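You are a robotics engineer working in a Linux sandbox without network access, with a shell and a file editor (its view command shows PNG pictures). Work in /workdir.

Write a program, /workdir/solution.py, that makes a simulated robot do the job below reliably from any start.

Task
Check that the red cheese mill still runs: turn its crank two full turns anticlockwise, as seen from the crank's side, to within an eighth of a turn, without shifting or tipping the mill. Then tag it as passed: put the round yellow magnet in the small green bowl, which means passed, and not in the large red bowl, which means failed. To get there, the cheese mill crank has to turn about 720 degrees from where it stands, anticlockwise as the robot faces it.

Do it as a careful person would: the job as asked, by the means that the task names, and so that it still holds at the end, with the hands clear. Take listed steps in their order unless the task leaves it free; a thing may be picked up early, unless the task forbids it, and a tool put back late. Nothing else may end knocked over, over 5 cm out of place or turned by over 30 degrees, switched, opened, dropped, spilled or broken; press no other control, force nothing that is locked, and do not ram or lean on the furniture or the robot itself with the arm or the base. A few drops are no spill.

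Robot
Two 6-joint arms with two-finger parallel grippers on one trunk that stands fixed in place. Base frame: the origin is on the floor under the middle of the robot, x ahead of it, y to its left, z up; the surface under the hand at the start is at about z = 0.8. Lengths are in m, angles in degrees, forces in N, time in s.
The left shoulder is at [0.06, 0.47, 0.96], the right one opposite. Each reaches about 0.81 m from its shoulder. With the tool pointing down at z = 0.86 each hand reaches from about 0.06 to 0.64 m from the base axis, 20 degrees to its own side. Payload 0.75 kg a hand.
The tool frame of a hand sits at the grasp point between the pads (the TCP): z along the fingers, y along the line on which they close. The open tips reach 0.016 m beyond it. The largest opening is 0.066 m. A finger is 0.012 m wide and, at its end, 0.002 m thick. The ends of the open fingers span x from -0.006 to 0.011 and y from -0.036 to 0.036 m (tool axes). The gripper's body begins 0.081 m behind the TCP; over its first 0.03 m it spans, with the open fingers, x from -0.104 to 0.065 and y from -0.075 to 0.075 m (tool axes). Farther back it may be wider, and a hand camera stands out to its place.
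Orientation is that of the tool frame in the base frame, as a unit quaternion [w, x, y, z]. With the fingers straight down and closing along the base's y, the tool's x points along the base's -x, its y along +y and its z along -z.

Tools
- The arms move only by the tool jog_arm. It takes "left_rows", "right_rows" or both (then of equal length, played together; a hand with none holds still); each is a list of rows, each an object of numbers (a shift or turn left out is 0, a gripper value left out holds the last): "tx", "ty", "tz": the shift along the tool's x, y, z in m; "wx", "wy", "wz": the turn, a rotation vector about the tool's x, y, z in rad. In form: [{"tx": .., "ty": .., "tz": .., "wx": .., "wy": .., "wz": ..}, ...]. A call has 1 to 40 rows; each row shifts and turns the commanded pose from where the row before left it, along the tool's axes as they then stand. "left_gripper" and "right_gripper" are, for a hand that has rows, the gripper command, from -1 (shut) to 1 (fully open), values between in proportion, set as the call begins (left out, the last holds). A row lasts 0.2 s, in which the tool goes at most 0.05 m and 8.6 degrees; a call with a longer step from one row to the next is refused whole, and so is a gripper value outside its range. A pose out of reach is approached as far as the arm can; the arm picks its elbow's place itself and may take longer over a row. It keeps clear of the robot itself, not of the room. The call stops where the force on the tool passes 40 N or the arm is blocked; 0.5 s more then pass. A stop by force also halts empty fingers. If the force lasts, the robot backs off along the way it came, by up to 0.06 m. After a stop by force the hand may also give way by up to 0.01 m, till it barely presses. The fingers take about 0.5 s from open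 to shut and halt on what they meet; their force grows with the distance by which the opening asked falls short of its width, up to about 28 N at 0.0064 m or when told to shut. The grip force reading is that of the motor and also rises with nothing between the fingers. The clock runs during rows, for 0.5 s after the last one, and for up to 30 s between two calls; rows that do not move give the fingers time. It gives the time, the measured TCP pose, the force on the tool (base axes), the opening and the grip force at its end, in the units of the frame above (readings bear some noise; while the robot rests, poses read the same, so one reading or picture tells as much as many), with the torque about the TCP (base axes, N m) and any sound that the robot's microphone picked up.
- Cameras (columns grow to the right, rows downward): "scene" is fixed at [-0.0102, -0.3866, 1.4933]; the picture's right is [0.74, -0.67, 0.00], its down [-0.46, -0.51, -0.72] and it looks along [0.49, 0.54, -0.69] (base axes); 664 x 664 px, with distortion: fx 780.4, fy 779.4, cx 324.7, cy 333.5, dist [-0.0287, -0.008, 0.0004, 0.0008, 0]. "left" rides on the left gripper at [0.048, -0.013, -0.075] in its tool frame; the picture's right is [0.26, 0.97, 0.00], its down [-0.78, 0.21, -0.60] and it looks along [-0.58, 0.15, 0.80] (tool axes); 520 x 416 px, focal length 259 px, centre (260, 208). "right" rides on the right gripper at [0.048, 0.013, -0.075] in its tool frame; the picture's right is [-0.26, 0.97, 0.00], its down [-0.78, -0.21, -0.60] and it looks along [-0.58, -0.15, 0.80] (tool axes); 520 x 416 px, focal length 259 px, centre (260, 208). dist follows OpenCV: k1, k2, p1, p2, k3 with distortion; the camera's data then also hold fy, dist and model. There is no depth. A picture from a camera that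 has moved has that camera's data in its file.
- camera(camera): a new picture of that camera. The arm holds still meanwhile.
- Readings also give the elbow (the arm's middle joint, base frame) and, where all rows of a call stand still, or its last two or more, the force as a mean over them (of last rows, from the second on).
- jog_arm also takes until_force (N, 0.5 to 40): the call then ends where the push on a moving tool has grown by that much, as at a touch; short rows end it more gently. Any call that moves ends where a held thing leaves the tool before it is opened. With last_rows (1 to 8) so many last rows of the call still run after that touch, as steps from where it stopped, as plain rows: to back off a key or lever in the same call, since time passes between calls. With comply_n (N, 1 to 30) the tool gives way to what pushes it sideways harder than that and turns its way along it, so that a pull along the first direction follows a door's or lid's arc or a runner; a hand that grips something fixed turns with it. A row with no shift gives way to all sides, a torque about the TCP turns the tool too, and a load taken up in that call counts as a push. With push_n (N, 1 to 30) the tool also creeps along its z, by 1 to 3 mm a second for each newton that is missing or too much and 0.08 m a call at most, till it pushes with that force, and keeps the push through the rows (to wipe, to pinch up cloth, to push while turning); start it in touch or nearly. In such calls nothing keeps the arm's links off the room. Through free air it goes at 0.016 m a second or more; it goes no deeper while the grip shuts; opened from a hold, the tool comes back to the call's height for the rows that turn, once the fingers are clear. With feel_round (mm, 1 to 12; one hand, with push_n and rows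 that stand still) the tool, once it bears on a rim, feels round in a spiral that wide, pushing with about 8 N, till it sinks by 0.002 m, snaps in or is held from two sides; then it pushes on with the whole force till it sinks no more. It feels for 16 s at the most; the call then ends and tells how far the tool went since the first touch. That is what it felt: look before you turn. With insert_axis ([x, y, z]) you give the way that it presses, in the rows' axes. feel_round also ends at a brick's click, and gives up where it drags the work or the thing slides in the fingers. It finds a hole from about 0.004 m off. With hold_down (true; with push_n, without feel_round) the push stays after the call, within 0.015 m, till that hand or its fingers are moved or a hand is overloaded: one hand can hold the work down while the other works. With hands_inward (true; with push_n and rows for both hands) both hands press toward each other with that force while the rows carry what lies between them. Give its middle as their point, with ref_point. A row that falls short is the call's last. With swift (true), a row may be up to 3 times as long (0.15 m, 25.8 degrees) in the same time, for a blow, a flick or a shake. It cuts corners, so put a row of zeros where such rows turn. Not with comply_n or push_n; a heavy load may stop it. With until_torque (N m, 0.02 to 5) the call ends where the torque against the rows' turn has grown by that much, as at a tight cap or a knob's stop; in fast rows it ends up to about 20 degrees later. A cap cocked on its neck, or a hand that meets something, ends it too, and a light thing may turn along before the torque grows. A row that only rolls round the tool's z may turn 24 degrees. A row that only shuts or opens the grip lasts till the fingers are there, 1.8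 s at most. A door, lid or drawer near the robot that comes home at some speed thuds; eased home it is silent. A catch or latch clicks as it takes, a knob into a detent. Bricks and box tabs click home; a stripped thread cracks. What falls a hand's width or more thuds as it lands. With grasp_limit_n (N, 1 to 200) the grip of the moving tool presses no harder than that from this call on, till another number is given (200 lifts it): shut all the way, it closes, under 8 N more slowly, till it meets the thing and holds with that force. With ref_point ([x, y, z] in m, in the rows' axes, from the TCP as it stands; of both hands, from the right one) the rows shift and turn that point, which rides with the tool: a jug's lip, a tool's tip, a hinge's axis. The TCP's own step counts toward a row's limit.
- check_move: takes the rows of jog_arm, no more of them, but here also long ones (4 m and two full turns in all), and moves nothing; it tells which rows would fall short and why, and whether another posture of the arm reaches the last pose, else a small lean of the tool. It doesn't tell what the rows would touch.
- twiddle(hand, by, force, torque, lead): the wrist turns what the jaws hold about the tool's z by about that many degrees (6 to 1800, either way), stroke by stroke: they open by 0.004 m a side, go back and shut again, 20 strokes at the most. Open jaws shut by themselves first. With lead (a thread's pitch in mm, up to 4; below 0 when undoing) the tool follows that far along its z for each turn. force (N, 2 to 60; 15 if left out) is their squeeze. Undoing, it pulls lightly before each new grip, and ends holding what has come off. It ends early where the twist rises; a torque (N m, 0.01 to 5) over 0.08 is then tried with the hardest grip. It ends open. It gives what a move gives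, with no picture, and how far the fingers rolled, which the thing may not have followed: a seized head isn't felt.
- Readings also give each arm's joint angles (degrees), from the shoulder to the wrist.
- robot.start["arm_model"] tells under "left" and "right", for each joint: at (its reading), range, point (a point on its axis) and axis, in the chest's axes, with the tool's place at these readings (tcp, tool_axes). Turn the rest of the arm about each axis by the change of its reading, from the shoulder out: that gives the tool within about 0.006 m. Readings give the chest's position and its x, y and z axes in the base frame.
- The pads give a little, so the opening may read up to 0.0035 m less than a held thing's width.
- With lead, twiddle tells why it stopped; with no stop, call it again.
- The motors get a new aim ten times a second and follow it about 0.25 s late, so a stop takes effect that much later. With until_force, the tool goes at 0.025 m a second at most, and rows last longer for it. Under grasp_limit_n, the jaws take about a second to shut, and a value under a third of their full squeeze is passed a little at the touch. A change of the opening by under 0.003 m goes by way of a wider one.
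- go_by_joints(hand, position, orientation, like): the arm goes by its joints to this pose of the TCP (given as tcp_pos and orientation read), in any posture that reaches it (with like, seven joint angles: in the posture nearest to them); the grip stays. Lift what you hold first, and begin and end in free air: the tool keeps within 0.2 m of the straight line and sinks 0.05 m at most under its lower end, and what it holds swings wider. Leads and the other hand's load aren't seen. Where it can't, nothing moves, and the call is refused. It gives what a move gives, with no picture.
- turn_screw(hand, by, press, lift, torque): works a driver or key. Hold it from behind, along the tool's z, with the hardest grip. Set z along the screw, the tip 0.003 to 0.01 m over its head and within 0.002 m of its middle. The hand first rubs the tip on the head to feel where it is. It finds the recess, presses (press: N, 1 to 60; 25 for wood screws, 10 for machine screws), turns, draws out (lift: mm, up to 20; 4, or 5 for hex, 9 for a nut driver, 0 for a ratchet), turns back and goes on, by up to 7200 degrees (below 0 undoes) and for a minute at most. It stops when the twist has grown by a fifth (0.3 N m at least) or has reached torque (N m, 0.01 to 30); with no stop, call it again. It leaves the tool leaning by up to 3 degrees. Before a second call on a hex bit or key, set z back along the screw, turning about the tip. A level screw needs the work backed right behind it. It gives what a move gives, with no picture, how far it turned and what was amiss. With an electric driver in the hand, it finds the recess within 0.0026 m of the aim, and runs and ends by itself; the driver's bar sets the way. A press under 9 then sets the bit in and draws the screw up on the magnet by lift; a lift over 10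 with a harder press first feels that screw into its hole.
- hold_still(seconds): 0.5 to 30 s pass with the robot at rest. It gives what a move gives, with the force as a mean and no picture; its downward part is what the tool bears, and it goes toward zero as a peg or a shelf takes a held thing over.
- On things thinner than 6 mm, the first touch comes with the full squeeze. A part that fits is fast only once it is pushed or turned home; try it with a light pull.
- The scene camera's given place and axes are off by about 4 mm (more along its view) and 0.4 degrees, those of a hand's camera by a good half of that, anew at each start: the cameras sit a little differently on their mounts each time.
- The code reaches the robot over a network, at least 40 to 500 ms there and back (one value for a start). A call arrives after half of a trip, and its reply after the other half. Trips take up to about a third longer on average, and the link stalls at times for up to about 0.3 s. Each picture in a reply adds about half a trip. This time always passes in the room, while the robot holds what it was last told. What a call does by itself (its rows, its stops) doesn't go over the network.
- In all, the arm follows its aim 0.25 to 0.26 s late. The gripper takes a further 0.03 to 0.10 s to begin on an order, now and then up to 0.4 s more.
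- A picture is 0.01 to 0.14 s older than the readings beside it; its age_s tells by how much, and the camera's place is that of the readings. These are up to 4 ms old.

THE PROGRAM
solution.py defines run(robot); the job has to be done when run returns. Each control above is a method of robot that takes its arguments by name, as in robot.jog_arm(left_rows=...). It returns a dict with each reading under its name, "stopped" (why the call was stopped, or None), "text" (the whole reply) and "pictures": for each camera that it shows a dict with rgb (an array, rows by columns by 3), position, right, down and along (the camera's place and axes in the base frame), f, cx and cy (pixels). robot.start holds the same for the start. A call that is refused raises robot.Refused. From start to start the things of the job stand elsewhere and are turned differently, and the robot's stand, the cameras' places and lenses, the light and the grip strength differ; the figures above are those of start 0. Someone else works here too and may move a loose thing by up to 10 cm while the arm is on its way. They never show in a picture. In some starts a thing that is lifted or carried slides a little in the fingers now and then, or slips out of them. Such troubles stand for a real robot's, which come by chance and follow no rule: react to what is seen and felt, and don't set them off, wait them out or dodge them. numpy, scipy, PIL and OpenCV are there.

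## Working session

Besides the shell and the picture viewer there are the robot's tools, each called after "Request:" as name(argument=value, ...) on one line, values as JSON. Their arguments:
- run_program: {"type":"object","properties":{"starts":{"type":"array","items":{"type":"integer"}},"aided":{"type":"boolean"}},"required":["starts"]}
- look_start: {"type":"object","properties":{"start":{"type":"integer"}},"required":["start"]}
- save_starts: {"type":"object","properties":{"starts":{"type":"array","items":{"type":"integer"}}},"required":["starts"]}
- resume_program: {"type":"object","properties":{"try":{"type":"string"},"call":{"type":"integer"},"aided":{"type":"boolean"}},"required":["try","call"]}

Start 0 reads:
clock: 0.0
left_tcp_pos: [0.3331, 0.1194, 0.9935]
left_orientation: [-0.004, 0.0, 1.0, 0.005]
left_wrist_force: [2.3, -1.0, 1.1]
left_torque: [0.02, 0.03, 0.0]
left_gripper_width: 0.0659
left_gripper_force: 0.1
left_joint angles: [52.1, 18.0, 0.0, 78.5, 0.0, 84.3, 52.0]
left_elbow: [0.1521, 0.3538, 1.2266]
right_tcp_pos: [0.3453, -0.2369, 1.087]
right_orientation: [-0.003, -0.002, 1.0, -0.003]
right_wrist_force: [0.2, -0.3, 1.3]
right_torque: [-0.01, 0.01, 0.02]
right_gripper_width: 0.0662
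right_gripper_force: 0.1
right_joint angles: [39.3, 2.3, 0.0, 82.1, 0.0, 96.2, 39.0]
right_elbow: [0.1159, -0.427, 1.2581]
chest position: [-0.0, -0.0002, 0.9602]
chest axes: [[1.0, 0.0004, 0.0], [-0.0004, 1.0, 0.0], [0.0, 0.0, 1.0]]
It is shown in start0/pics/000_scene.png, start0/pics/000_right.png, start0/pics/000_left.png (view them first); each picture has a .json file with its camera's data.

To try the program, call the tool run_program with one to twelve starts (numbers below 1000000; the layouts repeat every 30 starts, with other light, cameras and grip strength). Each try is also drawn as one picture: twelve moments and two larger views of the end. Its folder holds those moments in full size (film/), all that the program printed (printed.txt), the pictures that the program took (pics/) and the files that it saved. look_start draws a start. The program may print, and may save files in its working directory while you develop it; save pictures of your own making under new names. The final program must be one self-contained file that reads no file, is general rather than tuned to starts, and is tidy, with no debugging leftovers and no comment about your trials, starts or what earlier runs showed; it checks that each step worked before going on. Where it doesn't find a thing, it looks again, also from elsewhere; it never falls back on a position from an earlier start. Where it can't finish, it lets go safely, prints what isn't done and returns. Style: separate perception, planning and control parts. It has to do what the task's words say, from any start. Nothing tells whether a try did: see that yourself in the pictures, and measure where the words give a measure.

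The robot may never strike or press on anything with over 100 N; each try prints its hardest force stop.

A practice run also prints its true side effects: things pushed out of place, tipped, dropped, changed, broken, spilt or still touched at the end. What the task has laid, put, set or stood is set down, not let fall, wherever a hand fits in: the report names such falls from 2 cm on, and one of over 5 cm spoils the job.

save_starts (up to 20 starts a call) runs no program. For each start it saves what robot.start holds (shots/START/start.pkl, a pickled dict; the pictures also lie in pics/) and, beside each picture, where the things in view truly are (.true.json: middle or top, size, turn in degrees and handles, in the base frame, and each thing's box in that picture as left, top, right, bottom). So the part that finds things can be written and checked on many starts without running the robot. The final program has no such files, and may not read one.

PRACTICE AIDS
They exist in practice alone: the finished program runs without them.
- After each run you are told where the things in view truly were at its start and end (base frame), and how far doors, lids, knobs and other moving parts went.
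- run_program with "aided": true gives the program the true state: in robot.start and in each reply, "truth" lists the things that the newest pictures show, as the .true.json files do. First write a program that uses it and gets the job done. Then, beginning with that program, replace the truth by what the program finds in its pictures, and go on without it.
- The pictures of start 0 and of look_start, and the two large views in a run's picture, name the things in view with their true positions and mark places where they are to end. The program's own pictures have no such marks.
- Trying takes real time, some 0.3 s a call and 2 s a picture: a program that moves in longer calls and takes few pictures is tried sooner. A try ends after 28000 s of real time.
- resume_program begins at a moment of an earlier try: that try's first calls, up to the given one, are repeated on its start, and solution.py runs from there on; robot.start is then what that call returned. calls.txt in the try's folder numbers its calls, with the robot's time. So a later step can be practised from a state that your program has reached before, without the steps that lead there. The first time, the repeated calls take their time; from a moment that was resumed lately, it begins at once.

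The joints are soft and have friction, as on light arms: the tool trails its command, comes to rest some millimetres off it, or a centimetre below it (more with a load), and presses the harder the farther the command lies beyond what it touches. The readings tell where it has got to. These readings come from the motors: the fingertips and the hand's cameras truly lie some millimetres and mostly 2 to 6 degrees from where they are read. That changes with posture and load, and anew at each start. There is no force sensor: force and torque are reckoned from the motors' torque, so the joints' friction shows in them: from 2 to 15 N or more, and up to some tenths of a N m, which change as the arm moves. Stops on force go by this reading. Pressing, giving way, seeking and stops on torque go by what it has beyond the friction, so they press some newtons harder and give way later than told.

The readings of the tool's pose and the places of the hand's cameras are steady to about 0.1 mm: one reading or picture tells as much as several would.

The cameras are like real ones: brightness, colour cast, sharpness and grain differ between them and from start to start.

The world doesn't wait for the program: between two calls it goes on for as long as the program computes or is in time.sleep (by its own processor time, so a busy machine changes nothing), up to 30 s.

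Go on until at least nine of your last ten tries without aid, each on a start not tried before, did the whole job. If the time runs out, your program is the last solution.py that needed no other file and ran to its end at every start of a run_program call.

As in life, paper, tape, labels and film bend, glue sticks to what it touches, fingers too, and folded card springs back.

```bash
cd /workdir; ls -laR . | head -50; cat start0/pics/*.json; nproc; free -g; python3 -c "import cv2, numpy, scipy; print(cv2.__version__, numpy.__version__, scipy.__version__)"; pip list 2>/dev/null
```

```text
.:
total 16
drwxr-xr-x  4 agent agent 4096 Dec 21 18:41 .
drwxr-xr-x 22 root  root  4096 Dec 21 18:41 ..
drwxr-xr-x  2 agent agent 4096 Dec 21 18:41 pics
drwxr-xr-x  3 agent agent 4096 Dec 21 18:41 start0

./pics:
total 8
drwxr-xr-x 2 agent agent 4096 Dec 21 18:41 .
drwxr-xr-x 4 agent agent 4096 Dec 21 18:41 ..

./start0:
total 12
drwxr-xr-x 3 agent agent 4096 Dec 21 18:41 .
drwxr-xr-x 4 agent agent 4096 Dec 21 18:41 ..
drwxr-xr-x 2 agent agent 4096 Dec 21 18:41 pics

./start0/pics:
total 1028
drwxr-xr-x 2 agent agent   4096 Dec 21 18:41 .
drwxr-xr-x 3 agent agent   4096 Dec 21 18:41 ..
-rw-r--r-- 1 agent agent    197 Jan  1  1970 000_left.json
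-rw-r--r-- 1 agent agent 242178 Jan  1  1970 000_left.png
-rw-r--r-- 1 agent agent    200 Jan  1  1970 000_right.json
-rw-r--r-- 1 agent agent 249530 Jan  1  1970 000_right.png
-rw-r--r-- 1 agent agent    277 Jan  1  1970 000_scene.json
-rw-r--r-- 1 agent agent 533818 Jan  1  1970 000_scene.png
{"position": [0.2864, 0.1065, 1.0687], "right": [-0.2561, 0.9666, 0.0132], "down": [0.7813, 0.1989, 0.5917], "along": [0.5693, 0.1618, -0.806], "f": 258.9, "cx": 260.0, "cy": 208.0, "age_s": 0.026}{"position": [0.2988, -0.2243, 1.1624], "right": [0.2527, 0.9675, -0.007], "down": [0.7805, -0.1995, 0.5923], "along": [0.5717, -0.1551, -0.8057], "f": 258.9, "cx": 260.0, "cy": 208.0, "age_s": 0.026}{"position": [-0.0102, -0.3866, 1.4933], "right": [0.7403, -0.6723, 0.0], "down": [-0.4635, -0.5104, -0.7243], "along": [0.487, 0.5362, -0.6894], "f": 780.4, "cx": 324.7, "cy": 333.5, "fy": 779.4, "dist": [-0.0287, -0.008, 0.0004, 0.0008, 0], "model": "radial", "age_s": 0.109}2
               total        used        free      shared  buff/cache   available
Mem:               3           0           3           0           0           3
Swap:              0           0           0
4.12.0 2.3.5 1.16.1
```

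View /workdir/start0/pics/000_scene.png

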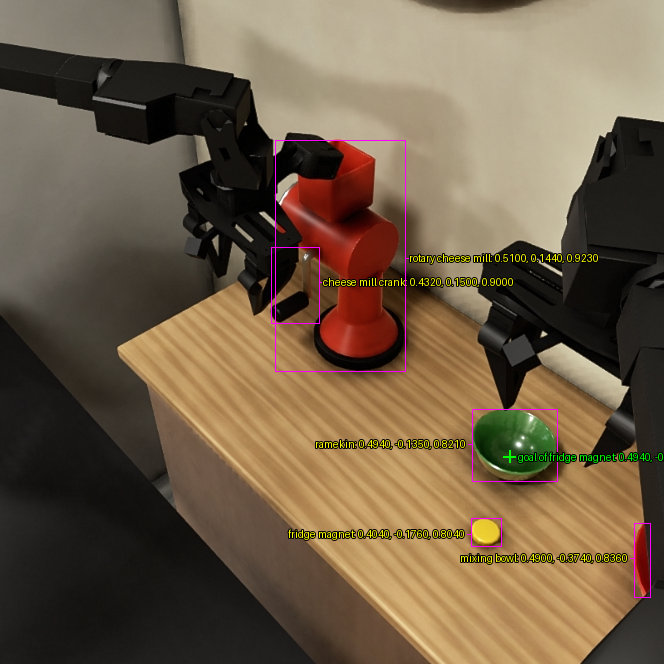

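View /workdir/start0/pics/000_right.png

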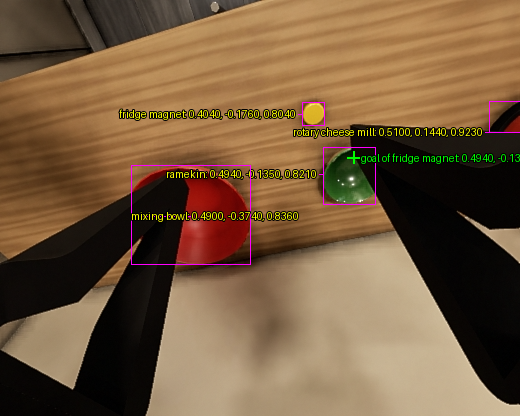

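View /workdir/start0/pics/000_left.png

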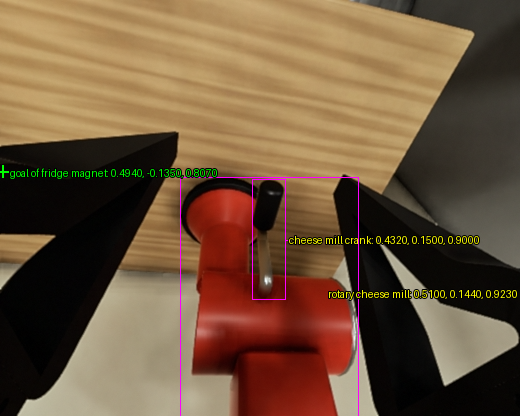

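Request:
save_starts(starts=[0,1,2,3,4,5,6,7,8,9,10,11,12,13,14,15,16,17,18,19])

```text
shots/0: start.pkl, pics/000_scene.true.json, pics/000_right.true.json, pics/000_left.true.json
shots/1: start.pkl, pics/000_scene.true.json, pics/000_right.true.json, pics/000_left.true.json
shots/2: start.pkl, pics/000_scene.true.json, pics/000_right.true.json, pics/000_left.true.json
shots/3: start.pkl, pics/000_scene.true.json, pics/000_right.true.json, pics/000_left.true.json
shots/4: start.pkl, pics/000_scene.true.json, pics/000_right.true.json, pics/000_left.true.json
shots/5: start.pkl, pics/000_scene.true.json, pics/000_right.true.json, pics/000_left.true.json
shots/6: start.pkl, pics/000_scene.true.json, pics/000_right.true.json, pics/000_left.true.json
shots/7: start.pkl, pics/000_scene.true.json, pics/000_right.true.json, pics/000_left.true.json
shots/8: start.pkl, pics/000_scene.true.json, pics/000_right.true.json, pics/000_left.true.json
shots/9: start.pkl, pics/000_scene.true.json, pics/000_right.true.json, pics/000_left.true.json
shots/10: start.pkl, pics/000_scene.true.json, pics/000_right.true.json, pics/000_left.true.json
shots/11: start.pkl, pics/000_scene.true.json, pics/000_right.true.json, pics/000_left.true.json
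shots/12: start.pkl, pics/000_scene.true.json, pics/000_right.true.json, pics/000_left.true.json
shots/13: start.pkl, pics/000_scene.true.json, pics/000_right.true.json, pics/000_left.true.json
shots/14: start.pkl, pics/000_scene.true.json, pics/000_right.true.json, pics/000_left.true.json
shots/15: start.pkl, pics/000_scene.true.json, pics/000_right.true.json, pics/000_left.true.json
shots/16: start.pkl, pics/000_scene.true.json, pics/000_right.true.json, pics/000_left.true.json
shots/17: start.pkl, pics/000_scene.true.json, pics/000_right.true.json, pics/000_left.true.json
shots/18: start.pkl, pics/000_scene.true.json, pics/000_right.true.json, pics/000_left.true.json
shots/19: start.pkl, pics/000_scene.true.json, pics/000_right.true.json, pics/000_left.true.json
```

```bash
cd /workdir; ls shots/0/pics; cat shots/0/pics/*.true.json; python3 -c "
import pickle
d=pickle.load(open('shots/0/start.pkl','rb'))
for k,v in d.items():
    if k=='pictures':
        for c,p in v.items(): print(c,{a:(b.shape if a=='rgb' else b) for a,b in p.items()})
    else: print(k,repr(v))
"
```

```text
000_left.json
000_left.png
000_left.true.json
000_right.json
000_right.png
000_right.true.json
000_scene.json
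000_scene.png
000_scene.true.json
{"time_s": 0.0, "things": [{"name": "cheese mill crank", "centre": [0.432, 0.15, 0.9], "handles": [[0.422, 0.15, 0.888]], "moves": "turns", "axis": [-1.0, 0.0, 0.0], "pivot": [0.46, 0.15, 0.948], "now": -0.0, "shut_open": [0.0, 360.0], "box": [252, 179, 285, 299]}, {"name": "fridge magnet", "centre": [0.404, -0.176, 0.804], "size": [0.03, 0.03, 0.009], "yaw": 76.0, "tilt": 0, "foot_top_z": [0.8, 0.809]}, {"name": "ramekin", "centre": [0.494, -0.135, 0.821], "size": [0.09, 0.086, 0.041], "yaw": 176.0, "tilt": 0, "foot_top_z": [0.8, 0.841]}, {"name": "rotary cheese mill", "centre": [0.51, 0.144, 0.923], "size": [0.116, 0.163, 0.246], "yaw": -180.0, "tilt": 0, "foot_top_z": [0.8, 1.046], "box": [180, 177, 358, 416]}, {"name": "mixing bowl", "centre": [0.49, -0.374, 0.836], "size": [0.17, 0.162, 0.071], "yaw": 90.0, "tilt": 0, "foot_top_z": [0.8, 0.871]}]}{"time_s": 0.0, "things": [{"name": "cheese mill crank", "centre": [0.432, 0.15, 0.9], "handles": [[0.422, 0.15, 0.888]], "moves": "turns", "axis": [-1.0, 0.0, 0.0], "pivot": [0.46, 0.15, 0.948], "now": -0.0, "shut_open": [0.0, 360.0]}, {"name": "fridge magnet", "centre": [0.404, -0.176, 0.804], "size": [0.03, 0.03, 0.009], "yaw": 76.0, "tilt": 0, "foot_top_z": [0.8, 0.809], "box": [302, 102, 324, 125]}, {"name": "ramekin", "centre": [0.494, -0.135, 0.821], "size": [0.09, 0.086, 0.041], "yaw": 176.0, "tilt": 0, "foot_top_z": [0.8, 0.841], "box": [323, 147, 375, 204]}, {"name": "rotary cheese mill", "centre": [0.51, 0.144, 0.923], "size": [0.116, 0.163, 0.246], "yaw": -180.0, "tilt": 0, "foot_top_z": [0.8, 1.046], "box": [489, 101, 520, 132]}, {"name": "mixing bowl", "centre": [0.49, -0.374, 0.836], "size": [0.17, 0.162, 0.071], "yaw": 90.0, "tilt": 0, "foot_top_z": [0.8, 0.871], "box": [131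, 165, 250, 264]}]}{"time_s": 0.0, "things": [{"name": "cheese mill crank", "centre": [0.432, 0.15, 0.9], "handles": [[0.422, 0.15, 0.888]], "moves": "turns", "axis": [-1.0, 0.0, 0.0], "pivot": [0.46, 0.15, 0.948], "now": -0.0, "shut_open": [0.0, 360.0], "box": [271, 247, 319, 323]}, {"name": "fridge magnet", "centre": [0.404, -0.176, 0.804], "size": [0.03, 0.03, 0.009], "yaw": 76.0, "tilt": 0, "foot_top_z": [0.8, 0.809], "box": [471, 518, 501, 546]}, {"name": "ramekin", "centre": [0.494, -0.135, 0.821], "size": [0.09, 0.086, 0.041], "yaw": 176.0, "tilt": 0, "foot_top_z": [0.8, 0.841], "box": [472, 409, 557, 481]}, {"name": "rotary cheese mill", "centre": [0.51, 0.144, 0.923], "size": [0.116, 0.163, 0.246], "yaw": -180.0, "tilt": 0, "foot_top_z": [0.8, 1.046], "box": [275, 140, 405, 371]}, {"name": "mixing bowl", "centre": [0.49, -0.374, 0.836], "size": [0.17, 0.162, 0.071], "yaw": 90.0, "tilt": 0, "foot_top_z": [0.8, 0.871], "box": [634, 523, 650, 597]}]}stopped None
text 'clock: 0.0\nleft_tcp_pos: [0.3331, 0.1194, 0.9935]\nleft_orientation: [-0.004, 0.0, 1.0, 0.005]\nleft_wrist_force: [2.3, -1.0, 1.1]\nleft_torque: [0.02, 0.03, 0.0]\nleft_gripper_width: 0.0659\nleft_gripper_force: 0.1\nleft_joint angles: [52.1, 18.0, 0.0, 78.5, 0.0, 84.3, 52.0]\nleft_elbow: [0.1521, 0.3538, 1.2266]\nright_tcp_pos: [0.3453, -0.2369, 1.087]\nright_orientation: [-0.003, -0.002, 1.0, -0.003]\nright_wrist_force: [0.2, -0.3, 1.3]\nright_torque: [-0.01, 0.01, 0.02]\nright_gripper_width: 0.0662\nright_gripper_force: 0.1\nright_joint angles: [39.3, 2.3, 0.0, 82.1, 0.0, 96.2, 39.0]\nright_elbow: [0.1159, -0.427, 1.2581]\nchest position: [-0.0, -0.0002, 0.9602]\nchest axes: [[1.0, 0.0004, 0.0], [-0.0004, 1.0, 0.0], [0.0, 0.0, 1.0]]'
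clock 0.0
left_tcp_pos [0.3331, 0.1194, 0.9935]
left_orientation [-0.004, 0.0, 1.0, 0.005]
left_wrist_force [2.3, -1.0, 1.1]
left_torque [0.02, 0.03, 0.0]
left_gripper_width 0.0659
left_gripper_force 0.1
left_joint angles [52.1, 18.0, 0.0, 78.5, 0.0, 84.3, 52.0]
left_elbow [0.1521, 0.3538, 1.2266]
right_tcp_pos [0.3453, -0.2369, 1.087]
right_orientation [-0.003, -0.002, 1.0, -0.003]
right_wrist_force [0.2, -0.3, 1.3]
right_torque [-0.01, 0.01, 0.02]
right_gripper_width 0.0662
right_gripper_force 0.1
right_joint angles [39.3, 2.3, 0.0, 82.1, 0.0, 96.2, 39.0]
right_elbow [0.1159, -0.427, 1.2581]
chest position [-0.0, -0.0002, 0.9602]
chest axes [[1.0, 0.0004, 0.0], [-0.0004, 1.0, 0.0], [0.0, 0.0, 1.0]]
scene {'position': array([-0.0102, -0.3866,  1.4933]), 'right': array([ 0.7403, -0.6723,  0.    ]), 'down': array([-0.4635, -0.5104, -0.7243]), 'along': array([ 0.487 ,  0.5362, -0.6894]), 'f': 780.4, 'cx': 324.7, 'cy': 333.5, 'fy': 779.4, 'dist': array([-0.0287, -0.008 ,  0.0004,  0.0008,  0.    ]), 'model': 'radial', 'age_s': 0.109, 'rgb': (664, 664, 3)}
right {'position': array([ 0.2988, -0.2243,  1.1624]), 'right': array([ 0.2527,  0.9675, -0.007 ]), 'down': array([ 0.7805, -0.1995,  0.5923]), 'along': array([ 0.5717, -0.1551, -0.8057]), 'f': 258.9, 'cx': 260.0, 'cy': 208.0, 'age_s': 0.026, 'rgb': (416, 520, 3)}
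left {'position': array([0.2864, 0.1065, 1.0687]), 'right': array([-0.2561,  0.9666,  0.0132]), 'down': array([0.7813, 0.1989, 0.5917]), 'along': array([ 0.5693,  0.1618, -0.806 ]), 'f': 258.9, 'cx': 260.0, 'cy': 208.0, 'age_s': 0.026, 'rgb': (416, 520, 3)}
arm_model {'left': {'at': [52.07, 17.97, 0.0, 78.49, 0.03, 84.34, 51.99], 'range': [[-175.0, 175.0], [-104.0, 70.0], [0.0, 0.0], [2.0, 178.0], [-175.0, 175.0], [-105.0, 126.0], [-175.0, 175.0]], 'point': [[0.06, 0.47, -0.048], [0.06, 0.47, 0.0], [0.06, 0.47, 0.0], [0.1517, 0.3523, 0.267], [0.2739, 0.1956, 0.2445], [0.3349, 0.1172, 0.2333], [0.334, 0.1183, 0.1285]], 'axis': [[0.0, 0.0, -1.0], [0.7888, 0.6147, 0.0], [0.0, 0.0, 0.0], [0.7888, 0.6147, 0.0], [-0.6108, 0.7838, 0.1124], [0.7887, 0.6147, -0.0006], [0.0091, -0.0106, 0.9999]], 'slides': [False, False, False, False, False, False, False], 'tcp': [0.3332, 0.1193, 0.0335], 'tool_axes': [[-1.0, 0.0005, 0.0083], [0.0006, 0.9999, 0.0106], [-0.0083, 0.0106, -0.9999]]}, 'right': {'at': [39.25, 2.27, 0.0, 82.09, -0.02, 96.15, 39.04], 'range': [[-175.0, 175.0], [-104.0, 70.0], [0.0, 0.0], [2.0, 178.0], [-175.0, 175.0], [-105.0, 126.0], [-175.0, 175.0]], 'point': [[0.06, -0.47, -0.0481], [0.06, -0.47, 0.0], [0.06, -0.47, 0.0], [0.1153, -0.4248, 0.2974], [0.2694, -0.2989, 0.3171], [0.3465, -0.2359, 0.3269], [0.3458, -0.2365, 0.2221]], 'axis': [[0.0, 0.0, 1.0], [-0.6328, 0.7744, 0.0], [0.0, 0.0, 0.0], [-0.6328, 0.7744, 0.0], [0.7706, 0.6297, 0.0982], [-0.6327, 0.7744, -0.0003], [-0.0068, -0.0059, -1.0]], 'slides': [False, False, False, False, False, False, False], 'tcp': [0.3452, -0.2371, 0.1271], 'tool_axes': [[-1.0, -0.0029, 0.006], [-0.0029, 1.0, -0.0059], [-0.006, -0.0059, -1.0]]}}
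```

Request:
save_starts(starts=[20,21,22,23,24,25,26,27,28,29,30,31,32,33,34,35,36,37,38,39])

```text
shots/20: start.pkl, pics/000_scene.true.json, pics/000_right.true.json, pics/000_left.true.json
shots/21: start.pkl, pics/000_scene.true.json, pics/000_right.true.json, pics/000_left.true.json
shots/22: start.pkl, pics/000_scene.true.json, pics/000_right.true.json, pics/000_left.true.json
shots/23: start.pkl, pics/000_scene.true.json, pics/000_right.true.json, pics/000_left.true.json
shots/24: start.pkl, pics/000_scene.true.json, pics/000_right.true.json, pics/000_left.true.json
shots/25: start.pkl, pics/000_scene.true.json, pics/000_right.true.json, pics/000_left.true.json
shots/26: start.pkl, pics/000_scene.true.json, pics/000_right.true.json, pics/000_left.true.json
shots/27: start.pkl, pics/000_scene.true.json, pics/000_right.true.json, pics/000_left.true.json
shots/28: start.pkl, pics/000_scene.true.json, pics/000_right.true.json, pics/000_left.true.json
shots/29: start.pkl, pics/000_scene.true.json, pics/000_right.true.json, pics/000_left.true.json
shots/30: start.pkl, pics/000_scene.true.json, pics/000_right.true.json, pics/000_left.true.json
shots/31: start.pkl, pics/000_scene.true.json, pics/000_right.true.json, pics/000_left.true.json
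shots/32: start.pkl, pics/000_scene.true.json, pics/000_right.true.json, pics/000_left.true.json
shots/33: start.pkl, pics/000_scene.true.json, pics/000_right.true.json, pics/000_left.true.json
shots/34: start.pkl, pics/000_scene.true.json, pics/000_right.true.json, pics/000_left.true.json
shots/35: start.pkl, pics/000_scene.true.json, pics/000_right.true.json, pics/000_left.true.json
shots/36: start.pkl, pics/000_scene.true.json, pics/000_right.true.json, pics/000_left.true.json
shots/37: start.pkl, pics/000_scene.true.json, pics/000_right.true.json, pics/000_left.true.json
shots/38: start.pkl, pics/000_scene.true.json, pics/000_right.true.json, pics/000_left.true.json
shots/39: start.pkl, pics/000_scene.true.json, pics/000_right.true.json, pics/000_left.true.json
```

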